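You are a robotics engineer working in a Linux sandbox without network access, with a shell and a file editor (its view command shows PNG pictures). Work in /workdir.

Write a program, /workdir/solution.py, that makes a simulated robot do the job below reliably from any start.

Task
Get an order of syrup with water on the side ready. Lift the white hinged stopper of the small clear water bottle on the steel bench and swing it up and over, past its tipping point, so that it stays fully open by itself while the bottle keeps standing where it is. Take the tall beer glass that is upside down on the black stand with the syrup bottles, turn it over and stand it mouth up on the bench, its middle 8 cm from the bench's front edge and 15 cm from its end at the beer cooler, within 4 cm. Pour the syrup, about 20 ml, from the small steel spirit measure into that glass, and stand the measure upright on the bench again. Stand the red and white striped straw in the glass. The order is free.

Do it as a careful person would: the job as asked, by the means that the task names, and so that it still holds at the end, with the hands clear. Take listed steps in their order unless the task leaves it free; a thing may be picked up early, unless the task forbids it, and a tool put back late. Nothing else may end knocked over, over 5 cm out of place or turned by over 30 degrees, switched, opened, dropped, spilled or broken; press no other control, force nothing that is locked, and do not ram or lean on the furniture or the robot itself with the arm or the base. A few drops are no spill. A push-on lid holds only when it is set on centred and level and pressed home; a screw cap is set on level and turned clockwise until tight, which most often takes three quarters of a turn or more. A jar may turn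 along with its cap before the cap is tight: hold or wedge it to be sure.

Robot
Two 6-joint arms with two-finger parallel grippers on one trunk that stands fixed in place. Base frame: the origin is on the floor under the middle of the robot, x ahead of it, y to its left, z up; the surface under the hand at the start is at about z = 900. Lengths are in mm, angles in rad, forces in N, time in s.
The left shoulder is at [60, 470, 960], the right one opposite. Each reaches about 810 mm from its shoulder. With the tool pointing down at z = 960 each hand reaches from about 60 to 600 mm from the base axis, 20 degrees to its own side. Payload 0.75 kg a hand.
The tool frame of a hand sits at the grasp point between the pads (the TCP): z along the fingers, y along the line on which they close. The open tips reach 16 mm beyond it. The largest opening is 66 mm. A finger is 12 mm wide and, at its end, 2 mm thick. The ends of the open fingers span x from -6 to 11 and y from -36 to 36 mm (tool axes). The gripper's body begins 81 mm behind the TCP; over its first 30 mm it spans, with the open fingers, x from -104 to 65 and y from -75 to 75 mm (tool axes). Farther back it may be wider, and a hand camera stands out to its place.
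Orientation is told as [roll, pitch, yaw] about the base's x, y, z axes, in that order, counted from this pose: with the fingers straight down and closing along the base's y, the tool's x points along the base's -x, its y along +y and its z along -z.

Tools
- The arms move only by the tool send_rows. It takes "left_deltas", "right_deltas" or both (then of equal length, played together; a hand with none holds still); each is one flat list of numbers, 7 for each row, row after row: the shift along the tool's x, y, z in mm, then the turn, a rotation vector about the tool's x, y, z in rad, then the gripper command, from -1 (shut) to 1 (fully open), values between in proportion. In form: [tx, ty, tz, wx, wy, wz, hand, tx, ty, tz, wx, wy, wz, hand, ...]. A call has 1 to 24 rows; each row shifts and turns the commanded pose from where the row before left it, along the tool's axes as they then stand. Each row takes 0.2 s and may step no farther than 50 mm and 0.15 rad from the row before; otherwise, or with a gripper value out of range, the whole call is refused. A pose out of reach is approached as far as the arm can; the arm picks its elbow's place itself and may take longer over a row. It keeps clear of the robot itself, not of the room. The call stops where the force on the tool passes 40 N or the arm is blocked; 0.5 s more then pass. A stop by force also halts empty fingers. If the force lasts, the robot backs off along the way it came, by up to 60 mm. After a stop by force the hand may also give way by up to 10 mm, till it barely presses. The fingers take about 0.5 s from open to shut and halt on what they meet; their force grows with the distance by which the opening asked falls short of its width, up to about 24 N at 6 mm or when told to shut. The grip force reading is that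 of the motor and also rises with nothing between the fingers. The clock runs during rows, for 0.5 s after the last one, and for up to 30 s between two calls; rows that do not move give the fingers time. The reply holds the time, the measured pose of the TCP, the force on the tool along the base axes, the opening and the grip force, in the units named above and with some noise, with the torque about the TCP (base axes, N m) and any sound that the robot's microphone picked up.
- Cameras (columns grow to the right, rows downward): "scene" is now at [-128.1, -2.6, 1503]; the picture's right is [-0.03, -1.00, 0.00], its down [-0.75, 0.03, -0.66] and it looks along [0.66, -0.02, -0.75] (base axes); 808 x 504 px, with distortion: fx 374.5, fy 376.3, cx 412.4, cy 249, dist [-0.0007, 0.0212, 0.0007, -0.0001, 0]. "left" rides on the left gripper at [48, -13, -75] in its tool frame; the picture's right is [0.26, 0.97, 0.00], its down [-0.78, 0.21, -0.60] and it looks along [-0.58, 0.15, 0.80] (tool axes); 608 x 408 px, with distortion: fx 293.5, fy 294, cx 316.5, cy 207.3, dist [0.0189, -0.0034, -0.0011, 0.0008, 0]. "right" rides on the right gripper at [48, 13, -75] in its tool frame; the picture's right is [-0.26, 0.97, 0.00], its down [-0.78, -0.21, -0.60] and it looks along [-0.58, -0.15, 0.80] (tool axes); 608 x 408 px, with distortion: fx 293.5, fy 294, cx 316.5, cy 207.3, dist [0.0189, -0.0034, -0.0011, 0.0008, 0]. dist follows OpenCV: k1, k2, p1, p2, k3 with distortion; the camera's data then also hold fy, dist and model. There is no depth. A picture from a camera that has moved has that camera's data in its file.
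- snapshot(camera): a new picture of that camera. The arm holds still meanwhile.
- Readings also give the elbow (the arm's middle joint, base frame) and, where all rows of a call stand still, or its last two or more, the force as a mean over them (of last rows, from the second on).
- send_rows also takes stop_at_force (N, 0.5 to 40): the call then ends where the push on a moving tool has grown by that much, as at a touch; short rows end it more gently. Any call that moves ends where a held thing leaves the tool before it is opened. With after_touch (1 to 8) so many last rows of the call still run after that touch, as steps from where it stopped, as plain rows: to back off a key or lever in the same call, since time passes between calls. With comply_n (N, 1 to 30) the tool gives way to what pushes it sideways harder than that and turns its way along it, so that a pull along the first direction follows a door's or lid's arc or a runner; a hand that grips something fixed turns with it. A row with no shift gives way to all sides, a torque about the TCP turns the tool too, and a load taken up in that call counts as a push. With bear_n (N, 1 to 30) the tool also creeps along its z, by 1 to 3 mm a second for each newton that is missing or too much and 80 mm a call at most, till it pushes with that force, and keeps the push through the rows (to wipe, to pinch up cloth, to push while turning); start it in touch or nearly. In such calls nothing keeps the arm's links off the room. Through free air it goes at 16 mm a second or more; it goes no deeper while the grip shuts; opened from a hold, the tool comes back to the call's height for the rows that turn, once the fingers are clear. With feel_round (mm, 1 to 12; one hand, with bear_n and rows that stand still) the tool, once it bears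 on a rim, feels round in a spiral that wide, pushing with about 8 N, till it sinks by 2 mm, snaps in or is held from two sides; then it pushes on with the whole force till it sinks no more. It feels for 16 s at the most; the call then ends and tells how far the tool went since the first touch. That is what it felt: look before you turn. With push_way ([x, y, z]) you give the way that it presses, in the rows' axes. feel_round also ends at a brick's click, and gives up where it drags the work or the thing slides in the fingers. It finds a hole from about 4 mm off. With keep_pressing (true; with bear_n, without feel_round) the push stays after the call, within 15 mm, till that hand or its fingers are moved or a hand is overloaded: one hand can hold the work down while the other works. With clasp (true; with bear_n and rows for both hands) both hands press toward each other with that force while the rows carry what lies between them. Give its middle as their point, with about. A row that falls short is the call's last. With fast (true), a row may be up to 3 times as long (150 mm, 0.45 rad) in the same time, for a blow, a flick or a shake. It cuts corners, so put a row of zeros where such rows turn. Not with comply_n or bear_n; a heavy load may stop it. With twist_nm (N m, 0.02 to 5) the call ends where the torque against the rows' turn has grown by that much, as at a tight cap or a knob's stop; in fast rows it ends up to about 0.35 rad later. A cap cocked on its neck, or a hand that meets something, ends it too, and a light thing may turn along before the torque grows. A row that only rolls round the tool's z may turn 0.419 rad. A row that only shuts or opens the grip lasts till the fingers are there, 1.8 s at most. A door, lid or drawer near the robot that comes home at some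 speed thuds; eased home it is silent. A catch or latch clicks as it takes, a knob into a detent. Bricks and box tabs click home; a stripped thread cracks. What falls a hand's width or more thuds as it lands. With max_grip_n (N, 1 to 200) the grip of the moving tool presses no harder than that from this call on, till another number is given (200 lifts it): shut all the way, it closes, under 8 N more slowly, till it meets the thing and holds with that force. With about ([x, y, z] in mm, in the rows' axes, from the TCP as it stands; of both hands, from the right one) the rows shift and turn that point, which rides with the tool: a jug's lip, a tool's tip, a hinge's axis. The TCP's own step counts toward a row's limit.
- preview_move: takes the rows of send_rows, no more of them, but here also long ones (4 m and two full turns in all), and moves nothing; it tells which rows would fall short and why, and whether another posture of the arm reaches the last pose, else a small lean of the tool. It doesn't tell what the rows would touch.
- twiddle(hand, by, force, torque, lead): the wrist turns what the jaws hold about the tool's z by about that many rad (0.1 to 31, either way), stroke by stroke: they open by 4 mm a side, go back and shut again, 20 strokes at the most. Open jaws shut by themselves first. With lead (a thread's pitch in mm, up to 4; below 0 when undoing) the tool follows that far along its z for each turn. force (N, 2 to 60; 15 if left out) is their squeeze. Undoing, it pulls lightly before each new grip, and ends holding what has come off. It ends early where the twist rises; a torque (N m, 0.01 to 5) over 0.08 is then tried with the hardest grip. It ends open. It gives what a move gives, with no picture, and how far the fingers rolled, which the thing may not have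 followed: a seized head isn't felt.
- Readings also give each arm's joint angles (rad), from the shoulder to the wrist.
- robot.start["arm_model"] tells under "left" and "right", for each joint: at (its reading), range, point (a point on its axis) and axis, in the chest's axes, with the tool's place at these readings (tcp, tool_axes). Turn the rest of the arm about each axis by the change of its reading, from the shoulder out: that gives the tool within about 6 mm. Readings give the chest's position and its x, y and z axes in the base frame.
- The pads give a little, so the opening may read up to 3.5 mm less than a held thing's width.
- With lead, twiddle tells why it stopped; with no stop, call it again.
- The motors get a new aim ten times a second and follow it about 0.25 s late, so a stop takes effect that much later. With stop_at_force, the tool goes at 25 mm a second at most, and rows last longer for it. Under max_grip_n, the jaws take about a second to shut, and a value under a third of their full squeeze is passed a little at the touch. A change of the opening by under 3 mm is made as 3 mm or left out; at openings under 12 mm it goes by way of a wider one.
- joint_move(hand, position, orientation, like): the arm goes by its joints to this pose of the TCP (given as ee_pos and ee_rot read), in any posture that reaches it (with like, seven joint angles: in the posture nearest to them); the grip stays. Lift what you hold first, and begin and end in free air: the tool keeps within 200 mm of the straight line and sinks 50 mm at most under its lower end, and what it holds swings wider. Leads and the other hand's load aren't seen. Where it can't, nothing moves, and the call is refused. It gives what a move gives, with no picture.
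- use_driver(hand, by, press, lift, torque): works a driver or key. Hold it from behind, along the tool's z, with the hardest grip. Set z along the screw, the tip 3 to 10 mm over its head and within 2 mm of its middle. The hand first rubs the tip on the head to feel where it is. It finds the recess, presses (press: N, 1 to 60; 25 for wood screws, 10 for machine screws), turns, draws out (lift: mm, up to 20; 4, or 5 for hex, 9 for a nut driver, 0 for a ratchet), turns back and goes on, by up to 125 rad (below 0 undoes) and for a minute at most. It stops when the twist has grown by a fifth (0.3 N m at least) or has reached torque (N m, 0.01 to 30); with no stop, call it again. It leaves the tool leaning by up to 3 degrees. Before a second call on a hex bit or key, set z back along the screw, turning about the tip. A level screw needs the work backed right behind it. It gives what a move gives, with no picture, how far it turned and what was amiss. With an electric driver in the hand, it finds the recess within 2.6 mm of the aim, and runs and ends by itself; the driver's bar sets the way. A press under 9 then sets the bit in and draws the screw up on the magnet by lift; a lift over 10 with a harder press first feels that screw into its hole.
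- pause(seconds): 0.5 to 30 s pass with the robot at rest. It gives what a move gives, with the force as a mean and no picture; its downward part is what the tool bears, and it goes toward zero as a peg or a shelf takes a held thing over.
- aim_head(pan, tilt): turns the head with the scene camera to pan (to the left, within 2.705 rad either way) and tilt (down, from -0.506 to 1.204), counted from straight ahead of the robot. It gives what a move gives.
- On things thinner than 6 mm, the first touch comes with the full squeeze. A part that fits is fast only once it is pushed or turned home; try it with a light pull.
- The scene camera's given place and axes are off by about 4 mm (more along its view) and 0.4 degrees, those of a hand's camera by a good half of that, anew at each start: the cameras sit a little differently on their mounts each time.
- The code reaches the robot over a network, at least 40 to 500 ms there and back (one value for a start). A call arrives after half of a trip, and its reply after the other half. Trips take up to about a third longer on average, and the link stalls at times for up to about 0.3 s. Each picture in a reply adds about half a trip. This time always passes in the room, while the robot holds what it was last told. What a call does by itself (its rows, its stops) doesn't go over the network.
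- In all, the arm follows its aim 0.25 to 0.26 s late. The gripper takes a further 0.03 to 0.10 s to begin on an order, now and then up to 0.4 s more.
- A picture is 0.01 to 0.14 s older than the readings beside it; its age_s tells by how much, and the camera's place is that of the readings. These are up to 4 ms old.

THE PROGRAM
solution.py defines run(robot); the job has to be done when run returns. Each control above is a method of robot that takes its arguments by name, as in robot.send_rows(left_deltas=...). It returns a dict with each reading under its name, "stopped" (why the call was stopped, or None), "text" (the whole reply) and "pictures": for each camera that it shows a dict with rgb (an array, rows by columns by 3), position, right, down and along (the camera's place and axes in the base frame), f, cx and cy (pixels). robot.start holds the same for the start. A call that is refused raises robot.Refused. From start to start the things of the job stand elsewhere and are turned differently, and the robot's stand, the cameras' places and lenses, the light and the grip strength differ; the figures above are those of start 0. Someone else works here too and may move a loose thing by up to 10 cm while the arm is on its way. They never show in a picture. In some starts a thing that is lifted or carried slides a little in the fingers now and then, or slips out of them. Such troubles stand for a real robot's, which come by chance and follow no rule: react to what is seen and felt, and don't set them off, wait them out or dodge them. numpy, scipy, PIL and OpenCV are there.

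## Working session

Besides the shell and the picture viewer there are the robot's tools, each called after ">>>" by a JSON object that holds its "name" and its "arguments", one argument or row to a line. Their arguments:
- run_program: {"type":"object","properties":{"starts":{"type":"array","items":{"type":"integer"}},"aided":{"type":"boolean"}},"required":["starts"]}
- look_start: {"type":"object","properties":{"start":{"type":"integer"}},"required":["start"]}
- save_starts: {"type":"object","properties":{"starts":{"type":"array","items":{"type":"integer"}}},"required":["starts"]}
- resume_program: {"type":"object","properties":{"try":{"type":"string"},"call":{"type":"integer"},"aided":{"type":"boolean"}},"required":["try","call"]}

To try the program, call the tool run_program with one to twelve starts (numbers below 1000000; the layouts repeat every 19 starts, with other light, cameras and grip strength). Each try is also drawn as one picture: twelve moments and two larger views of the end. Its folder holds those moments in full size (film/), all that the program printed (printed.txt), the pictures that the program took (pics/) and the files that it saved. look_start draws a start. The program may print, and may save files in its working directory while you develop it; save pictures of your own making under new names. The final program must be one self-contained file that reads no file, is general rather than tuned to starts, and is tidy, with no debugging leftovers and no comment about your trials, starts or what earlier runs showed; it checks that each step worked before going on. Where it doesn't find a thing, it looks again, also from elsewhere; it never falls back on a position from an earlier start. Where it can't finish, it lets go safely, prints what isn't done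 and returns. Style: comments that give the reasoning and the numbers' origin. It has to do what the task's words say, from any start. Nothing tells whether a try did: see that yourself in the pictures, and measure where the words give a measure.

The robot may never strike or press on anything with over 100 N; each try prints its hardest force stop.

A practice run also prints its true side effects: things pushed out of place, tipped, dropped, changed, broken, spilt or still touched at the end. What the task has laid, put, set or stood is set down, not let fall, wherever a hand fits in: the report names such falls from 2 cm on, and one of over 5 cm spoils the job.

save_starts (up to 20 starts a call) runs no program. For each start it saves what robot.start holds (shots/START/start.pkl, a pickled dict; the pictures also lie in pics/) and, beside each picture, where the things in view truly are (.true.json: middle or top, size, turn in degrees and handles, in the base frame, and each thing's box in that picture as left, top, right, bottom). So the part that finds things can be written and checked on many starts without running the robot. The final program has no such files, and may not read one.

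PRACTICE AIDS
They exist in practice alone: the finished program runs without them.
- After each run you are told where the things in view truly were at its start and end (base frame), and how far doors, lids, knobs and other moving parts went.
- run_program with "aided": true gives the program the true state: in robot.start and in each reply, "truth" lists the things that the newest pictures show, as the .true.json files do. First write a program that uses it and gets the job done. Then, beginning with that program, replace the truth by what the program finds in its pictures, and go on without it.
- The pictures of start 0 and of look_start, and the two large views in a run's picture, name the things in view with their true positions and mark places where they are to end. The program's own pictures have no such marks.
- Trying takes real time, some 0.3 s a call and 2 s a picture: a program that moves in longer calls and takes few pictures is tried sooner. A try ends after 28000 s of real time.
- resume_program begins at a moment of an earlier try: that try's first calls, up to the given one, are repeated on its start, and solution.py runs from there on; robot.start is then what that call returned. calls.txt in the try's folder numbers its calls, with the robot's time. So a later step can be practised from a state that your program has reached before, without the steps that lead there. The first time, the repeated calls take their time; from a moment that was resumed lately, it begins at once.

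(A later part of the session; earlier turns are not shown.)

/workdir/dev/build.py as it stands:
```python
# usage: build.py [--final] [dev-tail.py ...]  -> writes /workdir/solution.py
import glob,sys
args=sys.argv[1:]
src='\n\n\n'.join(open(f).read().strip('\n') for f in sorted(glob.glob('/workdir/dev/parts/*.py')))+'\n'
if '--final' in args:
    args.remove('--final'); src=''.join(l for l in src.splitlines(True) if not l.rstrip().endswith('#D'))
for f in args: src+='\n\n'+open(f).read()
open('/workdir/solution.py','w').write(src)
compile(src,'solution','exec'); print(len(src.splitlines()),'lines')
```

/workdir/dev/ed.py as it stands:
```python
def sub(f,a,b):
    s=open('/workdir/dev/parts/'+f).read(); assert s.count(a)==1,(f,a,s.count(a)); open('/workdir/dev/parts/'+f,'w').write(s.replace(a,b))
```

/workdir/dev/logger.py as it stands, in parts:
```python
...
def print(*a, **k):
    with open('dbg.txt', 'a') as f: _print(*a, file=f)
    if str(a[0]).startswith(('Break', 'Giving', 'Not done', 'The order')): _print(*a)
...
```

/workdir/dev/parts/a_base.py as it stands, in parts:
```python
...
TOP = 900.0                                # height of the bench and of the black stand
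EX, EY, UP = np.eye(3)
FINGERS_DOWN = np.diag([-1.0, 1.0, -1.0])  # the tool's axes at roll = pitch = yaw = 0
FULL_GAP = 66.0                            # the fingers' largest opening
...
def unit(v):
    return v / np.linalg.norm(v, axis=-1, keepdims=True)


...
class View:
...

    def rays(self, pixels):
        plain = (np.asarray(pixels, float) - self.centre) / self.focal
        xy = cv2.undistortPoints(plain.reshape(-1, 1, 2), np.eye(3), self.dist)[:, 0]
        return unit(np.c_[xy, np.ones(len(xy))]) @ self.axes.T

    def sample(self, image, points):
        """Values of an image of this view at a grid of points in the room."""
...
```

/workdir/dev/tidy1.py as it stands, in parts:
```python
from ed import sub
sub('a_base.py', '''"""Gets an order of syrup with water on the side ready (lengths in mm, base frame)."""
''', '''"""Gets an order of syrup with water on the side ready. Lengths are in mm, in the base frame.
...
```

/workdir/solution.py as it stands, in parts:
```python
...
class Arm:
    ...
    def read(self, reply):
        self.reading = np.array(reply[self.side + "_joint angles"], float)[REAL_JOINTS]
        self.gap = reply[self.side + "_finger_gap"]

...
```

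```bash
cd /workdir/dev; cat > lint.py <<'E'
import ast,collections,re
src=open('/workdir/solution.py').read(); T=ast.parse(src)
loads=collections.Counter(n.id for n in ast.walk(T) if isinstance(n,ast.Name) and isinstance(n.ctx,ast.Load))
attrs=collections.Counter(n.attr for n in ast.walk(T) if isinstance(n,ast.Attribute) and isinstance(n.ctx,ast.Load))
for n in T.body:
    names=[]
    if isinstance(n,(ast.FunctionDef,ast.ClassDef)): names=[n.name]
    elif isinstance(n,ast.Assign): names=[x.id for t in n.targets for x in ast.walk(t) if isinstance(x,ast.Name)]
    elif isinstance(n,(ast.Import,ast.ImportFrom)): names=[(a.asname or a.name) for a in n.names]
    for x in names:
        if not loads[x]: print('unused top',x)
    if isinstance(n,ast.ClassDef):
        for m in n.body:
            if isinstance(m,ast.FunctionDef) and not m.name.startswith('__') and not attrs[m.name]: print('unused method',n.name,m.name)
for n in ast.walk(T):
    if isinstance(n,ast.Attribute) and isinstance(n.ctx,ast.Store) and not attrs[n.attr]: print('unused attr',n.attr,n.lineno)
    if isinstance(n,ast.FunctionDef):
        l={x.id for x in ast.walk(n) if isinstance(x,ast.Name) and isinstance(x.ctx,ast.Load)}
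        s={x.id for x in ast.walk(n) if isinstance(x,ast.Name) and isinstance(x.ctx,ast.Store)}|{a.arg for a in n.args.args}
        for x in s-l-{'_','self'}: print('unused local',n.name,x)
for i,l in enumerate(src.splitlines(),1):
    if len(l)>120: print('long',i,len(l))
    if re.search(r'\b(trial|start \d|run \d|debug|truth|print)\b',l): print(i,l.strip()[:110])
E
python3 lint.py; sed -n 1,200p kin.py | head -150
```

```text
unused top EX
unused method View rays
unused top run
593 trial = copy.copy(view)
594 trial.place, trial.axes = guess
596 rays, targets, weights, patches = self._peaks(trial, grid, reference, search)
600 lambda v: np.r_[self._misses(trial.place + v[3:], turn(v[:3]) @ trial.axes, rays, targets,
601 weights).ravel() / 0.4, (trial.place + v[3:] - view.place) / 15],
603 trial.place, trial.axes = trial.place + fit.x[3:], turn(fit.x[:3]) @ trial.axes
604 good = np.linalg.norm(self._misses(trial.place, trial.axes, rays, targets, weights), axis=1) < 0.8
1864 print(f"Breaking off {steps[0].__name__}: {trouble}.")
1869 print(f"Giving up: {trouble}.")
1871 print("Not done: " + "; ".join(missing) + "." if missing else "The order is ready.")
# offline kinematic stand-in: finders are replaced by the truth of a small world
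import glob,pickle,sys,time,traceback
src=''.join(open(f).read() for f in sorted(glob.glob('/workdir/dev/parts/*.py')))
exec(compile(src,'solution','exec'))
from geo import start,truth
np.set_printoptions(precision=2,suppress=True,linewidth=200)
SAG[:]=0; PLAY[:]=0
def corner_of(i):
    bx,by,_=truth(i%19)['steel work bench']['top']; return np.array([bx-360,by+750,900.])
def _save(job): pass
def _Log(r): return r
class Kin:
    Refused=RuntimeError
    def __init__(s,i):
        s.start=start(i); s.T=truth(i); s.A={k:Arm(s,k) for k in('left','right')}; s.q={k:a.reading.copy() for k,a in s.A.items()}
        s.gap={k:66. for k in s.A}; s.t=0; s.calls=0; s.held={}; s.hook=None; s.full=False; s.worst={}; s.pics=0; s.tag=''; s.last=s.reply()
    def reply(s):
        r={'stopped':None,'time_s':s.t}
        for k in s.A: r[k+'_joint angles']=np.insert(s.q[k],2,0); r[k+'_finger_gap']=s.gap[k]; r[k+'_force']=[0,0,0]
        s.calls+=1; s.t+=0.9; s.last=r; return r
    def aim_head(s,**k): return s.reply()
    def pause(s,seconds): s.t+=seconds; return s.reply()
    def carry(s,k):
        p,t=s.A[k].pose(s.q[k])
        if k in s.held:
            th,f,a=s.held[k]; s.W[th.name]=p+t@f,t@a
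            if th is MEASURE and (t@a)[2]<0: s.W['poured']=np.linalg.norm((p+t@(f+88*a)-s.W['glass'][0])[:2])<35
        if k=='right' and s.gap[k]==0:
            d=p-s.W['hinge']
            if np.linalg.norm(d)<60: s.W['opening']=min(125,max(s.W['opening'],np.degrees(np.arctan2(-d[0],d[2]))+20))
        if s.hook: s.hook(s,k,p,t)
    def lowest(s,k,p,t):
        low=(p+np.vstack([finger_points(s.gap[k],1),finger_points(s.gap[k],-1)])@t.T)
        if k in s.held:
            th,f,a=s.held[k]; low=np.vstack([low,p+th.load(f,a)[:,:3]@t.T])
        return low[:,2].min()
    def send_rows(s,left_deltas=None,right_deltas=None,**o):
        k='left' if left_deltas else 'right'; a=s.A[k]; p,t=a.pose(s.cmd.get(k,s.q[k]))
        rows=np.reshape(left_deltas or right_deltas,(-1,7)); assert len(rows)<=24
        for r in rows:
            assert np.linalg.norm(r[:3])<=50 and np.linalg.norm(r[3:6])<=.15
            p=p+t@r[:3]; t=t@turn(r[3:6]); q=a.solve(p,t,s.q[k]); assert q is not None; s.cmd[k]=q; s.t+=.2
            up=max(0,TOP-s.lowest(k,p,t)); s.q[k]=a.solve(p+up*UP,t,q) if up else q
            if r[6]>-1:
                s.gap[k]=(r[6]+1)*33
                if k in s.held:
                    th=s.held.pop(k)[0]; f,ax=s.W[th.name]; print('      [released %s at'%th.name,f-s.C,'tilt %.0f]'%angle_between(ax,UP))
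                    if th is not STRAW: s.W[th.name]=(np.r_[f[:2],TOP],UP) if ax[2]>0 else (np.r_[f[:2],TOP+th.height],-UP)
            elif k not in s.held and s.gap[k]>0 and s.gap[k]!=45:
                s.gap[k]=45 if np.linalg.norm(p-s.W['hinge']+22*UP)<10 else 0
                for th,w in ((GLASS,47),(MEASURE,23),(STRAW,5)):
                    f,ax=s.W[th.name]
                    if th is STRAW and ax@t[:,0]<0: f,ax=f+197*ax,-ax
                    if np.linalg.norm(f+th.grip*ax-p-t@th.seat)<10: s.held[k]=th,t.T@(f-p),t.T@ax; s.gap[k]=w
            s.carry(k)
        return s.reply()
    def joint_move(s,hand,position,orientation,like):
        s.cmd[hand]=s.q[hand]=np.delete(like,2); s.t+=1.2; s.carry(hand); return s.reply()
    def snapshot(s,camera):
        p=dict(s.start['pictures'][camera]); s.t+=.5; s.calls+=1; s.pics+=1
        if not s.full: p['rgb']=p['rgb'][::8,::8].copy()
        if camera!='scene':
            a=s.A[camera]; c,t=a.pose(s.q[camera]); p['position']=c+t@a.mount_place; p['right'],p['down'],p['along']=(t@a.mount_axes).T
        return {'pictures':{camera:p}}
def setup(i):
    rob=Kin(i); T=rob.T; C=rob.C=corner_of(i); G=globals(); rob.cmd={}
    way=heading(T['paper straw']['yaw'])
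    W=rob.W=dict(measure=(np.r_[T['spirit measure']['centre'][:2],900.],UP),glass=(np.r_[T['tall beer glass']['centre'][:2],1058.],-UP),
       straw=(np.array(T['paper straw']['centre'],float)-98.5*way,way),hinge=np.array(T['swing stopper']['pivot'],float),opening=0.,poured=False)
    G['find_corner']=lambda v:C
    G['find_hinge']=lambda v,c,a=UP:(W['hinge'],.7); G['find_swing']=lambda v,h:-EX; G['find_stopper']=lambda *a:(W['opening'],W['hinge'],.7)
    for th in (GLASS,MEASURE):
        th.find=lambda v,f,a=UP,n=th.name:(W[n][0],.7 if W[n][1]@a>.9 and np.linalg.norm(f-W[n][0],axis=1).min()<6 else .1)
        th.spot=lambda v,f,a,n=th.name:W[n][0]
        th.in_hand=lambda *a,n=th.name:W[n]
    def lying(v,c):
        f,a=W['straw']
        if abs(a[2])<.1 and abs(f[2]-903)<5: return f+98.5*a,a.copy(),.9
        return f,EX,.2
    G['find_lying_straw']=lying
    G['find_held_straw']=lambda *a:(*W['straw'],.9)
    G['find_standing_straw']=lambda v,g:(g,UP,.9 if W['straw'][1][2]>.8 and np.linalg.norm(W['straw'][0]-g)<40 else .1)
    G['syrup_shade']=lambda v,g:float(W['poured'])
    Calibration.add=lambda s,v:True; Calibration.count=lambda s,n:6
    def take(s,th,f,a,force=200.,old=TAKE):
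        old(s,th,f,a,force)
        if th is STRAW: rob.held[s.side]=(th,s.foot,s.axis)
    Arm.take=take
    return rob
TAKE=Arm.take
def slide(rob,k,shift,angle):
    th,f,a=rob.held[k]; g=f+th.grip*a; a=turn(np.radians(angle)*EY)@a; rob.held[k]=th,g+shift-th.grip*a,a; print('      [slid]',th.name,a)
```

```bash
cd /workdir/dev; python3 - <<'E'
from ed import sub
sub('a_base.py','''    def rays(self, pixels):
        plain = (np.asarray(pixels, float) - self.centre) / self.focal
        xy = cv2.undistortPoints(plain.reshape(-1, 1, 2), np.eye(3), self.dist)[:, 0]
        return unit(np.c_[xy, np.ones(len(xy))]) @ self.axes.T

''','')
sub('a_base.py','EX, EY, UP = np.eye(3)\n','EY, UP = np.eye(3)[1:]\nEX = np.eye(3)[0]  #D\n')
s=open('parts/c_calib.py').read().replace('trial','moved'); open('parts/c_calib.py','w').write(s)
E
python3 build.py --final; python3 lint.py; sed -i "s/^src=''.join(open(f).read()/src='\\\\n'.join(open(f).read()/" kin.py; head -4 kin.py
(python3 k1.py 0 1 2 3 4 5 6 7 8 9 > /tmp/k_a.txt 2>&1 & python3 k1.py 10 11 12 13 14 15 16 17 18 > /tmp/k_b.txt 2>&1; wait); sh ks.sh
```

```text
1866 lines
unused top run
1859 print(f"Breaking off {steps[0].__name__}: {trouble}.")
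1864 print(f"Giving up: {trouble}.")
1866 print("Not done: " + "; ".join(missing) + "." if missing else "The order is ready.")
# offline kinematic stand-in: finders are replaced by the truth of a small world
import glob,pickle,sys,time,traceback
src='\n'.join(open(f).read() for f in sorted(glob.glob('/workdir/dev/parts/*.py')))
exec(compile(src,'solution','exec'))

start 0: pust=30.0 hobo=28.4 tame=11.5 stme=12.0 tagl=5.1 stgl=26.2 tame=30.0 po13=13.4 stme=22.4 tast=17.9 pust=24.8 The order is ready. 423
start 1: pust=30.0 hobo=30.0 tagl=6.2 stgl=26.3 tame=30.0 po13=13.1 stme=22.2 tast=27.0 pust=24.8 The order is ready. 388
start 2: pust=30.0 hobo=30.0 tagl=6.2 stgl=26.3 tame=30.0 po13=13.1 stme=22.1 tast=27.0 pust=24.8 The order is ready. 392
start 3: pust=28.0 hobo=30.0 tagl=6.5 stgl=29.5 tame=20.6 po13=13.4 stme=21.7 tast=27.0 pust=24.0 The order is ready. 383
start 4: pust=30.0 hobo=30.0 tagl=6.5 stgl=26.3 tame=14.7 po13=13.1 stme=21.6 tast=27.0 pust=24.9 The order is ready. 383
start 5: pust=30.0 hobo=30.0 tame=30.0 stme=28.3 tagl=5.1 stgl=26.3 tame=30.0 po13=13.4 stme=22.5 tast=27.0 pust=24.8 The order is ready. 421
start 6: pust=30.0 hobo=30.0 tagl=6.5 stgl=26.3 tame=18.7 po13=13.1 stme=21.7 tast=27.0 pust=24.9 The order is ready. 384
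start 7: pust=30.0 hobo=30.0 tagl=6.5 stgl=26.3 tame=26.7 po12=12.9 stme=18.9 tast=27.0 pust=24.8 The order is ready. 390
start 8: pust=30.0 hobo=30.0 tame=30.0 stme=29.7 tagl=5.1 stgl=29.5 tame=30.0 po13=13.4 stme=22.4 tast=27.0 pust=24.9 The order is ready. 409
start 9: pust=30.0 hobo=30.0 tame=30.0 stme=29.7 tagl=5.1 stgl=29.5 tame=30.0 po13=13.4 stme=22.4 tast=27.0 pust=24.9 The order is ready. 410
start 10: pust=30.0 hobo=30.0 tagl=5.1 stgl=26.3 tame=30.0 po13=13.4 stme=22.4 tast=27.0 pust=24.8 The order is ready. 392
start 11: pust=26.0 hobo=30.0 tagl=6.5 stgl=29.5 tame=25.2 po13=13.4 stme=22.5 tast=21.8 pust=14.0 The order is ready. 377
start 12: pust=30.0 hobo=30.0 tagl=5.1 stgl=29.5 tame=28.1 po13=13.1 stme=21.9 tast=27.0 pust=24.9 The order is ready. 383
start 13: pust=26.0 hobo=30.0 tagl=6.2 stgl=29.5 tame=30.0 po13=13.1 stme=22.2 tast=27.0 pust=24.6 The order is ready. 370
start 14: pust=30.0 hobo=28.4 tagl=6.5 stgl=26.3 tame=30.0 po13=13.4 stme=22.5 tast=27.0 pust=24.9 The order is ready. 382
start 15: pust=30.0 hobo=30.0 tame=29.8 stme=29.7 tagl=5.1 stgl=26.3 tame=30.0 po13=13.4 stme=22.5 tast=27.0 pust=24.8 The order is ready. 425
start 16: pust=30.0 hobo=30.0 tame=29.5 stme=29.2 tagl=5.1 stgl=26.4 tame=30.0 po13=13.4 stme=22.4 tast=27.0 pust=24.8 The order is ready. 419
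start 17: pust=30.0 hobo=30.0 tame=30.0 stme=29.3 tagl=5.1 stgl=26.3 tame=30.0 po13=13.4 stme=22.4 tast=27.0 pust=24.9 The order is ready. 422
start 18: pust=26.0 hobo=30.0 tame=30.0 stme=28.9 tagl=5.1 stgl=29.5 tame=30.0 po13=13.4 stme=22.3 tast=27.0 pust=24.7 The order is ready. 411
```

```bash
cd /workdir/dev; python3 build.py --final; cp ../solution.py final_a.py
```

```text
1866 lines
```

>>> {"name": "run_program", "arguments": {
  "starts": [142,143,144,145,146,147,148,149,150,151,152,153]
}}

```text
start 142: the program ran to its end; ended at 509 s after 214 calls; force stops 0; side effects: none; picture: runs/026_start142/film.png
truly, at the start (base frame, mm): swing stopper middle [498.0, -20.0, 1143.0], turned to 0.0 degrees (shut 0.0, open 125.0); tall beer glass middle [588.0, 451.0, 979.0], turned 75.0 degrees; steel work bench top [670.0, -460.0, 900.0], turned -90.0 degrees; spirit measure middle [463.0, 65.0, 944.0], turned 157.0 degrees; paper straw middle [369.0, -175.0, 903.0], turned -141.0 degrees; black steel stand middle [784.0, 620.0, 450.0], turned -90.0 degrees; water flow lever middle [485.0, 563.0, 1274.0], turned to 80.0 degrees (shut 0.0, open 90.0); faceted tumbler middle [446.0, 601.0, 1021.0], turned -80.0 degrees; chilled water tap handle middle [453.0, 598.0, 1339.0], turned to 0.0 degrees (shut 0.0, open 48.0); paper towel middle [469.0, 638.0, 971.0], its own corners [[396.0, 775.0, 973.0], [396.0, 519.0, 947.0], [542.0, 512.0, 950.0], [542.0, 775.0, 974.0]], 96% lying open; drip tray grid middle [469.0, 651.0, 970.0], turned -90.0 degrees; beer tap handle middle [453.0, 683.0, 1345.0], turned to 0.0 degrees (shut 0.0, open 48.0); syrup bottle cap middle [666.0, 431.0, 1206.0], turned -48.0 degrees; bar spoon middle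 [585.0, -360.0, 904.0], turned -90.0 degrees; peach syrup bottle middle [666.0, 431.0, 1058.0], turned -48.0 degrees; braided beer hose middle [452.0, 512.0, 768.0]
truly, at the end (base frame, mm): swing stopper middle [470.0, -23.0, 1088.0], turned to 125.0 degrees (shut 0.0, open 125.0); tall beer glass middle [391.0, 139.0, 979.0], turned -5.0 degrees; spirit measure middle [499.0, 203.0, 944.0], turned 156.0 degrees; paper straw middle [381.0, 133.0, 1010.0], turned -149.0 degrees; black steel stand middle [784.0, 620.0, 450.0], turned -90.0 degrees; small water bottle middle [497.0, -24.0, 1023.0], turned -91.0 degrees; syrup bottle cap middle [666.0, 431.0, 1206.0], turned -48.0 degrees; card reader cancel key middle [605.0, 206.0, 925.0], slid to -0.0 (shut 0.0, open 2.0); card reader zero key middle [607.0, 190.0, 925.0], slid to -0.0 (shut 0.0, open 2.0); card reader seven key middle [621.0, 208.0, 928.0], slid to -0.0 (shut 0.0, open 2.0); card reader enter key middle [609.0, 173.0, 925.0], slid to -0.0 (shut 0.0, open 2.0); card reader eight key middle [623.0, 192.0, 928.0], slid to -0.0 (shut 0.0, open 2.0); card reader four key middle [637.0, 211.0, 931.0], slid to -0.0 (shut 0.0, open 2.0); peach syrup bottle middle [666.0, 431.0, 1058.0], turned -48.0 degrees; chilled water tap handle middle [453.0, 598.0, 1339.0], turned to 0.0 degrees (shut 0.0, open 48.0); card reader nine key middle [626.0, 176.0, 928.0], slid to -0.0 (shut 0.0, open 2.0)
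truly, parts that move: swing stopper turns from 0 (shut) to 125 (open) degrees: 0 at the start, 0 to 125 on the way, 125 at the end; water flow lever turns from 0 (shut) to 90 (open) degrees: 80 at the start, 80 to 80 on the way, 80 at the end; chilled water tap handle turns from 0 (shut) to 48 (open) degrees: 0 at the start, 0 to 0 on the way, 0 at the end; beer tap handle turns from 0 (shut) to 48 (open) degrees: 0 at the start, 0 to 0 on the way, 0 at the end; card reader cancel key slides from 0 (shut) to 2 (open) mm: -0 at the start, -0 to -0 on the way, -0 at the end; card reader zero key slides from 0 (shut) to 2 (open) mm: -0 at the start, -0 to -0 on the way, -0 at the end; card reader enter key slides from 0 (shut) to 2 (open) mm: -0 at the start, -0 to -0 on the way, -0 at the end; card reader seven key slides from 0 (shut) to 2 (open) mm: -0 at the start, -0 to -0 on the way, -0 at the end
The order is ready.

start 143: the program ran to its end; ended at 451 s after 179 calls; force stops 0; side effects: none; picture: runs/026_start143/film.png
truly, at the start (base frame, mm): swing stopper middle [448.0, -20.0, 1143.0], turned to 0.0 degrees (shut 0.0, open 125.0); tall beer glass middle [538.0, 451.0, 979.0], turned 75.0 degrees; steel work bench top [620.0, -460.0, 900.0], turned -90.0 degrees; spirit measure middle [436.0, 194.0, 944.0], turned 106.0 degrees; paper straw middle [285.0, -140.0, 903.0], turned 96.0 degrees; black steel stand middle [733.0, 620.0, 450.0], turned -90.0 degrees; faceted tumbler middle [396.0, 601.0, 1021.0], turned -80.0 degrees; chilled water tap handle middle [403.0, 598.0, 1339.0], turned to 0.0 degrees (shut 0.0, open 48.0); paper towel middle [419.0, 638.0, 971.0], its own corners [[346.0, 775.0, 973.0], [346.0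, 519.0, 947.0], [492.0, 512.0, 950.0], [492.0, 775.0, 974.0]], 96% lying open; drip tray grid middle [419.0, 651.0, 970.0], turned -90.0 degrees; beer tap handle middle [403.0, 683.0, 1345.0], turned to 0.0 degrees (shut 0.0, open 48.0); syrup bottle cap middle [616.0, 431.0, 1206.0], turned -48.0 degrees; peach syrup bottle middle [616.0, 431.0, 1058.0], turned -48.0 degrees; bar spoon middle [535.0, -360.0, 904.0], turned -90.0 degrees; syrup bottle cap middle [701.0, 432.0, 1206.0], turned -28.0 degrees; braided beer hose middle [402.0, 512.0, 768.0]
truly, at the end (base frame, mm): swing stopper middle [422.0, -22.0, 1088.0], turned to 125.0 degrees (shut 0.0, open 125.0); tall beer glass middle [341.0, 138.0, 979.0], turned -7.0 degrees; spirit measure middle [436.0, 191.0, 944.0], turned 108.0 degrees; paper straw middle [333.0, 132.0, 1010.0], turned -142.0 degrees; black steel stand middle [733.0, 620.0, 450.0], turned -90.0 degrees; small water bottle middle [449.0, -23.0, 1023.0], turned -91.0 degrees; syrup bottle cap middle [616.0, 431.0, 1206.0], turned -48.0 degrees; card reader cancel key middle [555.0, 206.0, 925.0], slid to -0.0 (shut 0.0, open 2.0); card reader zero key middle [557.0, 190.0, 925.0], slid to -0.0 (shut 0.0, open 2.0); card reader seven key middle [571.0, 208.0, 928.0], slid to -0.0 (shut 0.0, open 2.0); card reader enter key middle [559.0, 173.0, 925.0], slid to -0.0 (shut 0.0, open 2.0); chilled water tap handle middle [403.0, 598.0, 1339.0], turned to 0.0 degrees (shut 0.0, open 48.0); card reader eight key middle [573.0, 192.0, 928.0], slid to -0.0 (shut 0.0, open 2.0); peach syrup bottle middle [616.0, 431.0, 1058.0], turned -48.0 degrees; card reader four key middle [587.0, 211.0, 931.0], slid to -0.0 (shut 0.0, open 2.0); faceted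 tumbler middle [396.0, 601.0, 1021.0], turned -80.0 degrees
truly, parts that move: swing stopper turns from 0 (shut) to 125 (open) degrees: 0 at the start, 0 to 125 on the way, 125 at the end; chilled water tap handle turns from 0 (shut) to 48 (open) degrees: 0 at the start, 0 to 0 on the way, 0 at the end; beer tap handle turns from 0 (shut) to 48 (open) degrees: 0 at the start, 0 to 0 on the way, 0 at the end; card reader cancel key slides from 0 (shut) to 2 (open) mm: -0 at the start, -0 to -0 on the way, -0 at the end; card reader zero key slides from 0 (shut) to 2 (open) mm: -0 at the start, -0 to -0 on the way, -0 at the end; card reader enter key slides from 0 (shut) to 2 (open) mm: -0 at the start, -0 to -0 on the way, -0 at the end; card reader seven key slides from 0 (shut) to 2 (open) mm: -0 at the start, -0 to -0 on the way, -0 at the end; card reader eight key slides from 0 (shut) to 2 (open) mm: -0 at the start, -0 to -0 on the way, -0 at the end
The order is ready.

start 144: the program ran to its end; ended at 432 s after 191 calls; force stops 0; side effects: none; picture: runs/026_start144/film.png
truly, at the start (base frame, mm): swing stopper middle [548.0, -20.0, 1143.0], turned to 0.0 degrees (shut 0.0, open 125.0); tall beer glass middle [638.0, 451.0, 979.0], turned 75.0 degrees; steel work bench top [720.0, -460.0, 900.0], turned -90.0 degrees; spirit measure middle [557.0, 175.0, 944.0], turned -104.0 degrees; paper straw middle [499.0, -156.0, 903.0], turned -39.0 degrees; black steel stand middle [834.0, 620.0, 450.0], turned -90.0 degrees; faceted tumbler middle [496.0, 601.0, 1021.0], turned -80.0 degrees; water flow lever middle [535.0, 563.0, 1274.0], turned to 80.0 degrees (shut 0.0, open 90.0); chilled water tap handle middle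 [503.0, 598.0, 1339.0], turned to 0.0 degrees (shut 0.0, open 48.0); beer flow lever middle [535.0, 648.0, 1274.0], turned to 80.0 degrees (shut 0.0, open 90.0); paper towel middle [519.0, 638.0, 971.0], its own corners [[446.0, 775.0, 973.0], [446.0, 519.0, 947.0], [592.0, 512.0, 950.0], [592.0, 775.0, 974.0]], 96% lying open; drip tray grid middle [519.0, 651.0, 970.0], turned -90.0 degrees; beer tap handle middle [503.0, 683.0, 1345.0], turned to 0.0 degrees (shut 0.0, open 48.0); syrup bottle cap middle [716.0, 431.0, 1206.0], turned -48.0 degrees; bar spoon middle [635.0, -360.0, 904.0], turned -90.0 degrees; peach syrup bottle middle [716.0, 431.0, 1058.0], turned -48.0 degrees
truly, at the end (base frame, mm): swing stopper middle [529.0, -16.0, 1088.0], turned to 125.0 degrees (shut 0.0, open 125.0); tall beer glass middle [440.0, 137.0, 979.0], turned -1.0 degrees; spirit measure middle [556.0, 173.0, 944.0], turned -103.0 degrees; paper straw middle [431.0, 131.0, 1010.0], turned 23.0 degrees; black steel stand middle [834.0, 620.0, 450.0], turned -90.0 degrees; small water bottle middle [556.0, -17.0, 1023.0], turned -92.0 degrees; syrup bottle cap middle [716.0, 431.0, 1206.0], turned -48.0 degrees; card reader cancel key middle [655.0, 206.0, 925.0], slid to -0.0 (shut 0.0, open 2.0); card reader zero key middle [657.0, 190.0, 925.0], slid to -0.0 (shut 0.0, open 2.0); card reader seven key middle [671.0, 208.0, 928.0], slid to -0.0 (shut 0.0, open 2.0); card reader enter key middle [659.0, 173.0, 925.0], slid to -0.0 (shut 0.0, open 2.0); card reader eight key middle [673.0, 192.0, 928.0], slid to -0.0 (shut 0.0, open 2.0); chilled water tap handle middle [503.0, 598.0, 1339.0], turned to 0.0 degrees (shut 0.0, open 48.0); card reader four key middle [687.0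, 211.0, 931.0], slid to -0.0 (shut 0.0, open 2.0); peach syrup bottle middle [716.0, 431.0, 1058.0], turned -48.0 degrees; card reader nine key middle [676.0, 176.0, 928.0], slid to -0.0 (shut 0.0, open 2.0)
truly, parts that move: swing stopper turns from 0 (shut) to 125 (open) degrees: 0 at the start, 0 to 125 on the way, 125 at the end; water flow lever turns from 0 (shut) to 90 (open) degrees: 80 at the start, 80 to 80 on the way, 80 at the end; chilled water tap handle turns from 0 (shut) to 48 (open) degrees: 0 at the start, 0 to 0 on the way, 0 at the end; beer flow lever turns from 0 (shut) to 90 (open) degrees: 80 at the start, 80 to 80 on the way, 80 at the end; beer tap handle turns from 0 (shut) to 48 (open) degrees: 0 at the start, 0 to 0 on the way, 0 at the end; card reader enter key slides from 0 (shut) to 2 (open) mm: -0 at the start, -0 to -0 on the way, -0 at the end; card reader seven key slides from 0 (shut) to 2 (open) mm: -0 at the start, -0 to -0 on the way, -0 at the end; card reader eight key slides from 0 (shut) to 2 (open) mm: -0 at the start, -0 to -0 on the way, -0 at the end
The order is ready.

start 145: the program ran to its end; ended at 404 s after 179 calls; force stops 0; side effects: none; picture: runs/026_start145/film.png
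truly, at the start (base frame, mm): swing stopper middle [498.0, -20.0, 1143.0], turned to 0.0 degrees (shut 0.0, open 125.0); tall beer glass middle [588.0, 451.0, 979.0], turned 75.0 degrees; steel work bench top [670.0, -460.0, 900.0], turned -90.0 degrees; spirit measure middle [466.0, 191.0, 944.0], turned -95.0 degrees; paper straw middle [371.0, -46.0, 903.0], turned 152.0 degrees; black steel stand middle [784.0, 620.0, 450.0], turned -90.0 degrees; water flow lever middle [485.0, 563.0, 1274.0], turned to 80.0 degrees (shut 0.0, open 90.0); faceted tumbler middle [446.0, 601.0, 1021.0], turned -80.0 degrees; chilled water tap handle middle [453.0, 598.0, 1339.0], turned to 0.0 degrees (shut 0.0, open 48.0); paper towel middle [469.0, 638.0, 971.0], its own corners [[396.0, 775.0, 973.0], [396.0, 519.0, 947.0], [542.0, 512.0, 950.0], [542.0, 775.0, 974.0]], 96% lying open; drip tray grid middle [469.0, 651.0, 970.0], turned -90.0 degrees; beer tap handle middle [453.0, 683.0, 1345.0], turned to 0.0 degrees (shut 0.0, open 48.0); syrup bottle cap middle [666.0, 431.0, 1206.0], turned -48.0 degrees; bar spoon middle [585.0, -360.0, 904.0], turned -90.0 degrees; peach syrup bottle middle [666.0, 431.0, 1058.0], turned -48.0 degrees; braided beer hose middle [452.0, 512.0, 768.0]
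truly, at the end (base frame, mm): swing stopper middle [473.0, -20.0, 1089.0], turned to 123.8 degrees (shut 0.0, open 125.0); tall beer glass middle [390.0, 137.0, 979.0], turned -10.0 degrees; spirit measure middle [466.0, 188.0, 944.0], turned -97.0 degrees; paper straw middle [384.0, 127.0, 1010.0], turned -129.0 degrees; black steel stand middle [784.0, 620.0, 450.0], turned -90.0 degrees; small water bottle middle [501.0, -21.0, 1023.0], turned -92.0 degrees; syrup bottle cap middle [666.0, 431.0, 1206.0], turned -48.0 degrees; card reader cancel key middle [605.0, 206.0, 925.0], slid to -0.0 (shut 0.0, open 2.0); card reader zero key middle [607.0, 190.0, 925.0], slid to -0.0 (shut 0.0, open 2.0); card reader seven key middle [621.0, 208.0, 928.0], slid to -0.0 (shut 0.0, open 2.0); card reader enter key middle [609.0, 173.0, 925.0], slid to -0.0 (shut 0.0, open 2.0); chilled water tap handle middle [453.0, 598.0, 1339.0], turned to 0.0 degrees (shut 0.0, open 48.0); card reader eight key middle [623.0, 192.0, 928.0], slid to -0.0 (shut 0.0, open 2.0); peach syrup bottle middle [666.0, 431.0, 1058.0], turned -48.0 degrees; card reader four key middle [637.0, 211.0, 931.0], slid to -0.0 (shut 0.0, open 2.0); faceted tumbler middle [446.0, 601.0, 1021.0], turned -80.0 degrees
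truly, parts that move: swing stopper turns from 0 (shut) to 125 (open) degrees: 0 at the start, 0 to 123.8 on the way, 123.8 at the end; water flow lever turns from 0 (shut) to 90 (open) degrees: 80 at the start, 80 to 80 on the way, 80 at the end; chilled water tap handle turns from 0 (shut) to 48 (open) degrees: 0 at the start, 0 to 0 on the way, 0 at the end; beer tap handle turns from 0 (shut) to 48 (open) degrees: 0 at the start, 0 to 0 on the way, 0 at the end; card reader cancel key slides from 0 (shut) to 2 (open) mm: -0 at the start, -0 to -0 on the way, -0 at the end; card reader zero key slides from 0 (shut) to 2 (open) mm: -0 at the start, -0 to -0 on the way, -0 at the end; card reader enter key slides from 0 (shut) to 2 (open) mm: -0 at the start, -0 to -0 on the way, -0 at the end; card reader seven key slides from 0 (shut) to 2 (open) mm: -0 at the start, -0 to -0 on the way, -0 at the end
The order is ready.

start 146: the program ran to its end; ended at 411 s after 193 calls; force stops 0; side effects: none; picture: runs/026_start146/film.png
truly, at the start (base frame, mm): swing stopper middle [548.0, -20.0, 1143.0], turned to 0.0 degrees (shut 0.0, open 125.0); tall beer glass middle [638.0, 451.0, 979.0], turned 75.0 degrees; steel work bench top [720.0, -460.0, 900.0], turned -90.0 degrees; spirit measure middle [568.0, 199.0, 944.0], turned 0.0 degrees; paper straw middle [444.0, -39.0, 903.0], turned -123.0 degrees; black steel stand middle [834.0, 620.0, 450.0], turned -90.0 degrees; faceted tumbler middle [496.0, 601.0, 1021.0], turned -80.0 degrees; water flow lever middle [535.0, 563.0, 1274.0], turned to 80.0 degrees (shut 0.0, open 90.0); paper towel middle [519.0, 638.0, 971.0], its own corners [[446.0, 775.0, 973.0], [446.0, 519.0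, 947.0], [592.0, 512.0, 950.0], [592.0, 775.0, 974.0]], 96% lying open; drip tray grid middle [519.0, 651.0, 970.0], turned -90.0 degrees; syrup bottle cap middle [716.0, 431.0, 1206.0], turned -48.0 degrees; bar spoon middle [635.0, -360.0, 904.0], turned -90.0 degrees; peach syrup bottle middle [716.0, 431.0, 1058.0], turned -48.0 degrees; braided beer hose middle [502.0, 512.0, 768.0]
truly, at the end (base frame, mm): swing stopper middle [526.0, -17.0, 1088.0], turned to 125.0 degrees (shut 0.0, open 125.0); tall beer glass middle [438.0, 138.0, 979.0], turned -8.0 degrees; spirit measure middle [511.0, 230.0, 944.0], turned 2.0 degrees; paper straw middle [431.0, 131.0, 1009.0], turned -145.0 degrees; black steel stand middle [834.0, 620.0, 450.0], turned -90.0 degrees; small water bottle middle [553.0, -19.0, 1023.0], turned -93.0 degrees; syrup bottle cap middle [716.0, 431.0, 1206.0], turned -48.0 degrees; card reader cancel key middle [655.0, 206.0, 925.0], slid to -0.0 (shut 0.0, open 2.0); card reader zero key middle [657.0, 190.0, 925.0], slid to -0.0 (shut 0.0, open 2.0); card reader seven key middle [671.0, 208.0, 928.0], slid to -0.0 (shut 0.0, open 2.0); card reader enter key middle [659.0, 173.0, 925.0], slid to -0.0 (shut 0.0, open 2.0); chilled water tap handle middle [503.0, 598.0, 1339.0], turned to 0.0 degrees (shut 0.0, open 48.0); card reader eight key middle [673.0, 192.0, 928.0], slid to -0.0 (shut 0.0, open 2.0); peach syrup bottle middle [716.0, 431.0, 1058.0], turned -48.0 degrees; card reader four key middle [687.0, 211.0, 931.0], slid to -0.0 (shut 0.0, open 2.0); faceted tumbler middle [496.0, 601.0, 1021.0], turned -80.0 degrees
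truly, parts that move: swing stopper turns from 0 (shut) to 125 (open) degrees: 0 at the start, 0 to 125 on the way, 125 at the end; water flow lever turns from 0 (shut) to 90 (open) degrees: 80 at the start, 80 to 80 on the way, 80 at the end; chilled water tap handle turns from 0 (shut) to 48 (open) degrees: 0 at the start, 0 to 0 on the way, 0 at the end; beer flow lever turns from 0 (shut) to 90 (open) degrees: 80 at the start, 80 to 80 on the way, 80 at the end; beer tap handle turns from 0 (shut) to 48 (open) degrees: 0 at the start, 0 to 0 on the way, 0 at the end; card reader zero key slides from 0 (shut) to 2 (open) mm: -0 at the start, -0 to -0 on the way, -0 at the end; card reader eight key slides from 0 (shut) to 2 (open) mm: -0 at the start, -0 to -0 on the way, -0 at the end; card reader cancel key slides from 0 (shut) to 2 (open) mm: -0 at the start, -0 to -0 on the way, -0 at the end
The order is ready.

start 147: the program ran to its end; ended at 406 s after 178 calls; force stops 0; side effects: none; picture: runs/026_start147/film.png
truly, at the start (base frame, mm): swing stopper middle [448.0, -70.0, 1143.0], turned to 0.0 degrees (shut 0.0, open 125.0); tall beer glass middle [538.0, 401.0, 979.0], turned 75.0 degrees; steel work bench top [620.0, -510.0, 900.0], turned -90.0 degrees; spirit measure middle [466.0, 134.0, 944.0], turned 64.0 degrees; paper straw middle [317.0, -212.0, 903.0], turned -164.0 degrees; black steel stand middle [733.0, 570.0, 450.0], turned -90.0 degrees; water flow lever middle [435.0, 513.0, 1274.0], turned to 80.0 degrees (shut 0.0, open 90.0); faceted tumbler middle [396.0, 551.0, 1021.0], turned -80.0 degrees; chilled water tap handle middle [403.0, 548.0, 1339.0], turned to 0.0 degrees (shut 0.0, open 48.0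); paper towel middle [419.0, 588.0, 971.0], its own corners [[346.0, 725.0, 973.0], [346.0, 469.0, 947.0], [492.0, 462.0, 950.0], [492.0, 725.0, 974.0]], 96% lying open; drip tray grid middle [419.0, 601.0, 970.0], turned -90.0 degrees; syrup bottle cap middle [616.0, 381.0, 1206.0], turned -48.0 degrees; bar spoon middle [535.0, -410.0, 904.0], turned -90.0 degrees; peach syrup bottle middle [616.0, 381.0, 1058.0], turned -48.0 degrees; braided beer hose middle [402.0, 462.0, 768.0]; tongs middle [625.0, -486.0, 915.0], turned -90.0 degrees
truly, at the end (base frame, mm): swing stopper middle [423.0, -71.0, 1088.0], turned to 125.0 degrees (shut 0.0, open 125.0); tall beer glass middle [343.0, 88.0, 979.0], turned -2.0 degrees; spirit measure middle [467.0, 133.0, 944.0], turned 64.0 degrees; paper straw middle [338.0, 77.0, 1010.0], turned -132.0 degrees; black steel stand middle [733.0, 570.0, 450.0], turned -90.0 degrees; small water bottle middle [450.0, -71.0, 1023.0], turned -90.0 degrees; syrup bottle cap middle [616.0, 381.0, 1206.0], turned -48.0 degrees; card reader cancel key middle [555.0, 156.0, 925.0], slid to -0.0 (shut 0.0, open 2.0); card reader zero key middle [557.0, 140.0, 925.0], slid to -0.0 (shut 0.0, open 2.0); card reader seven key middle [571.0, 158.0, 928.0], slid to -0.0 (shut 0.0, open 2.0); chilled water tap handle middle [403.0, 548.0, 1339.0], turned to 0.0 degrees (shut 0.0, open 48.0); card reader enter key middle [559.0, 123.0, 925.0], slid to -0.0 (shut 0.0, open 2.0); card reader eight key middle [573.0, 142.0, 928.0], slid to -0.0 (shut 0.0, open 2.0); peach syrup bottle middle [616.0, 381.0, 1058.0], turned -48.0 degrees; card reader four key middle [587.0, 161.0, 931.0], slid to -0.0 (shut 0.0, open 2.0); faceted tumbler middle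 [396.0, 551.0, 1021.0], turned -80.0 degrees
truly, parts that move: swing stopper turns from 0 (shut) to 125 (open) degrees: 0 at the start, 0 to 125 on the way, 125 at the end; water flow lever turns from 0 (shut) to 90 (open) degrees: 80 at the start, 80 to 80 on the way, 80 at the end; chilled water tap handle turns from 0 (shut) to 48 (open) degrees: 0 at the start, 0 to 0 on the way, 0 at the end; beer tap handle turns from 0 (shut) to 48 (open) degrees: 0 at the start, 0 to 0 on the way, 0 at the end; card reader enter key slides from 0 (shut) to 2 (open) mm: -0 at the start, -0 to -0 on the way, -0 at the end; card reader seven key slides from 0 (shut) to 2 (open) mm: -0 at the start, -0 to -0 on the way, -0 at the end; top drawer slides from 0 (shut) to 475 (open) mm: 0 at the start, 0 to 0 on the way, 0 at the end; card reader eight key slides from 0 (shut) to 2 (open) mm: -0 at the start, -0 to -0 on the way, -0 at the end
The order is ready.

start 148: the program ran to its end; ended at 434 s after 211 calls; force stops 0; side effects: none; picture: runs/026_start148/film.png
truly, at the start (base frame, mm): swing stopper middle [448.0, -20.0, 1143.0], turned to 0.0 degrees (shut 0.0, open 125.0); tall beer glass middle [538.0, 451.0, 979.0], turned 75.0 degrees; steel work bench top [620.0, -460.0, 900.0], turned -90.0 degrees; spirit measure middle [460.0, 72.0, 944.0], turned 145.0 degrees; paper straw middle [297.0, -19.0, 903.0], turned 76.0 degrees; black steel stand middle [733.0, 620.0, 450.0], turned -90.0 degrees; water flow lever middle [435.0, 563.0, 1274.0], turned to 80.0 degrees (shut 0.0, open 90.0); faceted tumbler middle [396.0, 601.0, 1021.0], turned -80.0 degrees; chilled water tap handle middle [403.0, 598.0, 1339.0], turned to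 0.0 degrees (shut 0.0, open 48.0); paper towel middle [419.0, 638.0, 971.0], its own corners [[346.0, 775.0, 973.0], [346.0, 519.0, 947.0], [492.0, 512.0, 950.0], [492.0, 775.0, 974.0]], 96% lying open; drip tray grid middle [419.0, 651.0, 970.0], turned -90.0 degrees; syrup bottle cap middle [616.0, 431.0, 1206.0], turned -48.0 degrees; peach syrup bottle middle [616.0, 431.0, 1058.0], turned -48.0 degrees; bar spoon middle [535.0, -360.0, 904.0], turned -90.0 degrees; syrup bottle cap middle [701.0, 432.0, 1206.0], turned -28.0 degrees; braided beer hose middle [402.0, 512.0, 768.0]
truly, at the end (base frame, mm): swing stopper middle [421.0, -22.0, 1088.0], turned to 124.0 degrees (shut 0.0, open 125.0); tall beer glass middle [339.0, 134.0, 979.0], turned -10.0 degrees; spirit measure middle [450.0, 202.0, 944.0], turned 146.0 degrees; paper straw middle [330.0, 128.0, 1010.0], turned 39.0 degrees; black steel stand middle [733.0, 620.0, 450.0], turned -90.0 degrees; small water bottle middle [448.0, -23.0, 1023.0], turned -91.0 degrees; syrup bottle cap middle [616.0, 431.0, 1206.0], turned -48.0 degrees; card reader cancel key middle [555.0, 206.0, 925.0], slid to -0.0 (shut 0.0, open 2.0); card reader zero key middle [557.0, 190.0, 925.0], slid to -0.0 (shut 0.0, open 2.0); card reader seven key middle [571.0, 208.0, 928.0], slid to -0.0 (shut 0.0, open 2.0); card reader enter key middle [559.0, 173.0, 925.0], slid to -0.0 (shut 0.0, open 2.0); chilled water tap handle middle [403.0, 598.0, 1339.0], turned to 0.0 degrees (shut 0.0, open 48.0); card reader eight key middle [573.0, 192.0, 928.0], slid to -0.0 (shut 0.0, open 2.0); peach syrup bottle middle [616.0, 431.0, 1058.0], turned -48.0 degrees; card reader four key middle [587.0, 211.0, 931.0], slid to -0.0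 (shut 0.0, open 2.0); faceted tumbler middle [396.0, 601.0, 1021.0], turned -80.0 degrees
truly, parts that move: swing stopper turns from 0 (shut) to 125 (open) degrees: 0 at the start, 0 to 125 on the way, 124 at the end; water flow lever turns from 0 (shut) to 90 (open) degrees: 80 at the start, 80 to 80 on the way, 80 at the end; chilled water tap handle turns from 0 (shut) to 48 (open) degrees: 0 at the start, 0 to 0 on the way, 0 at the end; card reader cancel key slides from 0 (shut) to 2 (open) mm: -0 at the start, -0 to -0 on the way, -0 at the end; card reader zero key slides from 0 (shut) to 2 (open) mm: -0 at the start, -0 to -0 on the way, -0 at the end; card reader enter key slides from 0 (shut) to 2 (open) mm: -0 at the start, -0 to -0 on the way, -0 at the end; card reader seven key slides from 0 (shut) to 2 (open) mm: -0 at the start, -0 to -0 on the way, -0 at the end; top drawer slides from 0 (shut) to 475 (open) mm: 0 at the start, 0 to 0 on the way, 0 at the end
The order is ready.

start 149: the program ran to its end; ended at 471 s after 220 calls; force stops 0; side effects: none; picture: runs/026_start149/film.png
truly, at the start (base frame, mm): swing stopper middle [448.0, -20.0, 1143.0], turned to 0.0 degrees (shut 0.0, open 125.0); tall beer glass middle [538.0, 451.0, 979.0], turned 75.0 degrees; steel work bench top [620.0, -460.0, 900.0], turned -90.0 degrees; spirit measure middle [487.0, 111.0, 944.0], turned -135.0 degrees; paper straw middle [297.0, -108.0, 903.0], turned -90.0 degrees; black steel stand middle [733.0, 620.0, 450.0], turned -90.0 degrees; water flow lever middle [435.0, 563.0, 1274.0], turned to 80.0 degrees (shut 0.0, open 90.0); faceted tumbler middle [396.0, 601.0, 1021.0], turned -80.0 degrees; chilled water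 tap handle middle [403.0, 598.0, 1339.0], turned to 0.0 degrees (shut 0.0, open 48.0); paper towel middle [419.0, 638.0, 971.0], its own corners [[346.0, 775.0, 973.0], [346.0, 519.0, 947.0], [492.0, 512.0, 950.0], [492.0, 775.0, 974.0]], 96% lying open; drip tray grid middle [419.0, 651.0, 970.0], turned -90.0 degrees; syrup bottle cap middle [616.0, 431.0, 1206.0], turned -48.0 degrees; peach syrup bottle middle [616.0, 431.0, 1058.0], turned -48.0 degrees; bar spoon middle [535.0, -360.0, 904.0], turned -90.0 degrees; syrup bottle cap middle [701.0, 432.0, 1206.0], turned -28.0 degrees; braided beer hose middle [402.0, 512.0, 768.0]
truly, at the end (base frame, mm): swing stopper middle [419.0, -22.0, 1088.0], turned to 125.0 degrees (shut 0.0, open 125.0); tall beer glass middle [339.0, 136.0, 979.0], turned -5.0 degrees; spirit measure middle [447.0, 203.0, 944.0], turned -136.0 degrees; paper straw middle [332.0, 128.0, 1010.0], turned -140.0 degrees; black steel stand middle [733.0, 620.0, 450.0], turned -90.0 degrees; small water bottle middle [446.0, -23.0, 1023.0], turned -91.0 degrees; syrup bottle cap middle [616.0, 431.0, 1206.0], turned -48.0 degrees; card reader cancel key middle [555.0, 206.0, 925.0], slid to -0.0 (shut 0.0, open 2.0); card reader zero key middle [557.0, 190.0, 925.0], slid to -0.0 (shut 0.0, open 2.0); card reader seven key middle [571.0, 208.0, 928.0], slid to -0.0 (shut 0.0, open 2.0); card reader enter key middle [559.0, 173.0, 925.0], slid to -0.0 (shut 0.0, open 2.0); card reader eight key middle [573.0, 192.0, 928.0], slid to -0.0 (shut 0.0, open 2.0); chilled water tap handle middle [403.0, 598.0, 1339.0], turned to 0.0 degrees (shut 0.0, open 48.0); card reader four key middle [587.0, 211.0, 931.0], slid to -0.0 (shut 0.0, open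 2.0); peach syrup bottle middle [616.0, 431.0, 1058.0], turned -48.0 degrees; card reader nine key middle [576.0, 176.0, 928.0], slid to -0.0 (shut 0.0, open 2.0)
truly, parts that move: swing stopper turns from 0 (shut) to 125 (open) degrees: 0 at the start, 0 to 125 on the way, 125 at the end; water flow lever turns from 0 (shut) to 90 (open) degrees: 80 at the start, 80 to 80 on the way, 80 at the end; chilled water tap handle turns from 0 (shut) to 48 (open) degrees: 0 at the start, 0 to 0 on the way, 0 at the end; card reader cancel key slides from 0 (shut) to 2 (open) mm: -0 at the start, -0 to -0 on the way, -0 at the end; card reader zero key slides from 0 (shut) to 2 (open) mm: -0 at the start, -0 to -0 on the way, -0 at the end; card reader enter key slides from 0 (shut) to 2 (open) mm: -0 at the start, -0 to -0 on the way, -0 at the end; card reader seven key slides from 0 (shut) to 2 (open) mm: -0 at the start, -0 to -0 on the way, -0 at the end; card reader eight key slides from 0 (shut) to 2 (open) mm: -0 at the start, -0 to -0 on the way, -0 at the end
The order is ready.

start 150: the program ran to its end; ended at 432 s after 205 calls; force stops 0; side effects: none; picture: runs/026_start150/film.png
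truly, at the start (base frame, mm): swing stopper middle [448.0, -20.0, 1143.0], turned to 0.0 degrees (shut 0.0, open 125.0); tall beer glass middle [538.0, 451.0, 979.0], turned 75.0 degrees; steel work bench top [620.0, -460.0, 900.0], turned -90.0 degrees; spirit measure middle [429.0, 73.0, 944.0], turned -54.0 degrees; paper straw middle [335.0, -141.0, 903.0], turned -7.0 degrees; black steel stand middle [733.0, 620.0, 450.0], turned -90.0 degrees; water flow lever middle [435.0, 563.0, 1274.0], turned to 80.0 degrees (shut 0.0, open 90.0); faceted tumbler middle [396.0, 601.0, 1021.0], turned -80.0 degrees; chilled water tap handle middle [403.0, 598.0, 1339.0], turned to 0.0 degrees (shut 0.0, open 48.0); paper towel middle [419.0, 638.0, 971.0], its own corners [[346.0, 775.0, 973.0], [346.0, 519.0, 947.0], [492.0, 512.0, 950.0], [492.0, 775.0, 974.0]], 96% lying open; drip tray grid middle [419.0, 651.0, 970.0], turned -90.0 degrees; syrup bottle cap middle [616.0, 431.0, 1206.0], turned -48.0 degrees; peach syrup bottle middle [616.0, 431.0, 1058.0], turned -48.0 degrees; bar spoon middle [535.0, -360.0, 904.0], turned -90.0 degrees; syrup bottle cap middle [701.0, 432.0, 1206.0], turned -28.0 degrees; braided beer hose middle [402.0, 512.0, 768.0]
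truly, at the end (base frame, mm): swing stopper middle [423.0, -20.0, 1088.0], turned to 125.0 degrees (shut 0.0, open 125.0); tall beer glass middle [340.0, 137.0, 979.0], turned -4.0 degrees; spirit measure middle [446.0, 203.0, 944.0], turned -42.0 degrees; paper straw middle [332.0, 129.0, 1010.0], turned 50.0 degrees; black steel stand middle [733.0, 620.0, 450.0], turned -90.0 degrees; small water bottle middle [450.0, -21.0, 1023.0], turned -91.0 degrees; syrup bottle cap middle [616.0, 431.0, 1206.0], turned -48.0 degrees; card reader cancel key middle [555.0, 206.0, 925.0], slid to -0.0 (shut 0.0, open 2.0); card reader zero key middle [557.0, 190.0, 925.0], slid to -0.0 (shut 0.0, open 2.0); card reader seven key middle [571.0, 208.0, 928.0], slid to -0.0 (shut 0.0, open 2.0); card reader enter key middle [559.0, 173.0, 925.0], slid to -0.0 (shut 0.0, open 2.0); card reader eight key middle [573.0, 192.0, 928.0], slid to -0.0 (shut 0.0, open 2.0); chilled water tap handle middle [403.0, 598.0, 1339.0], turned to 0.0 degrees (shut 0.0, open 48.0); card reader four key middle [587.0, 211.0, 931.0], slid to -0.0 (shut 0.0, open 2.0); peach syrup bottle middle [616.0, 431.0, 1058.0], turned -48.0 degrees; card reader nine key middle [576.0, 176.0, 928.0], slid to -0.0 (shut 0.0, open 2.0)
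truly, parts that move: swing stopper turns from 0 (shut) to 125 (open) degrees: 0 at the start, 0 to 125 on the way, 125 at the end; water flow lever turns from 0 (shut) to 90 (open) degrees: 80 at the start, 80 to 80 on the way, 80 at the end; chilled water tap handle turns from 0 (shut) to 48 (open) degrees: 0 at the start, 0 to 0 on the way, 0 at the end; beer tap handle turns from 0 (shut) to 48 (open) degrees: 0 at the start, 0 to 0 on the way, 0 at the end; card reader cancel key slides from 0 (shut) to 2 (open) mm: -0 at the start, -0 to -0 on the way, -0 at the end; card reader zero key slides from 0 (shut) to 2 (open) mm: -0 at the start, -0 to -0 on the way, -0 at the end; card reader enter key slides from 0 (shut) to 2 (open) mm: -0 at the start, -0 to -0 on the way, -0 at the end; card reader seven key slides from 0 (shut) to 2 (open) mm: -0 at the start, -0 to -0 on the way, -0 at the end
The order is ready.

start 151: the program ran to its end; ended at 460 s after 196 calls; force stops 0; side effects: none; picture: runs/026_start151/film.png
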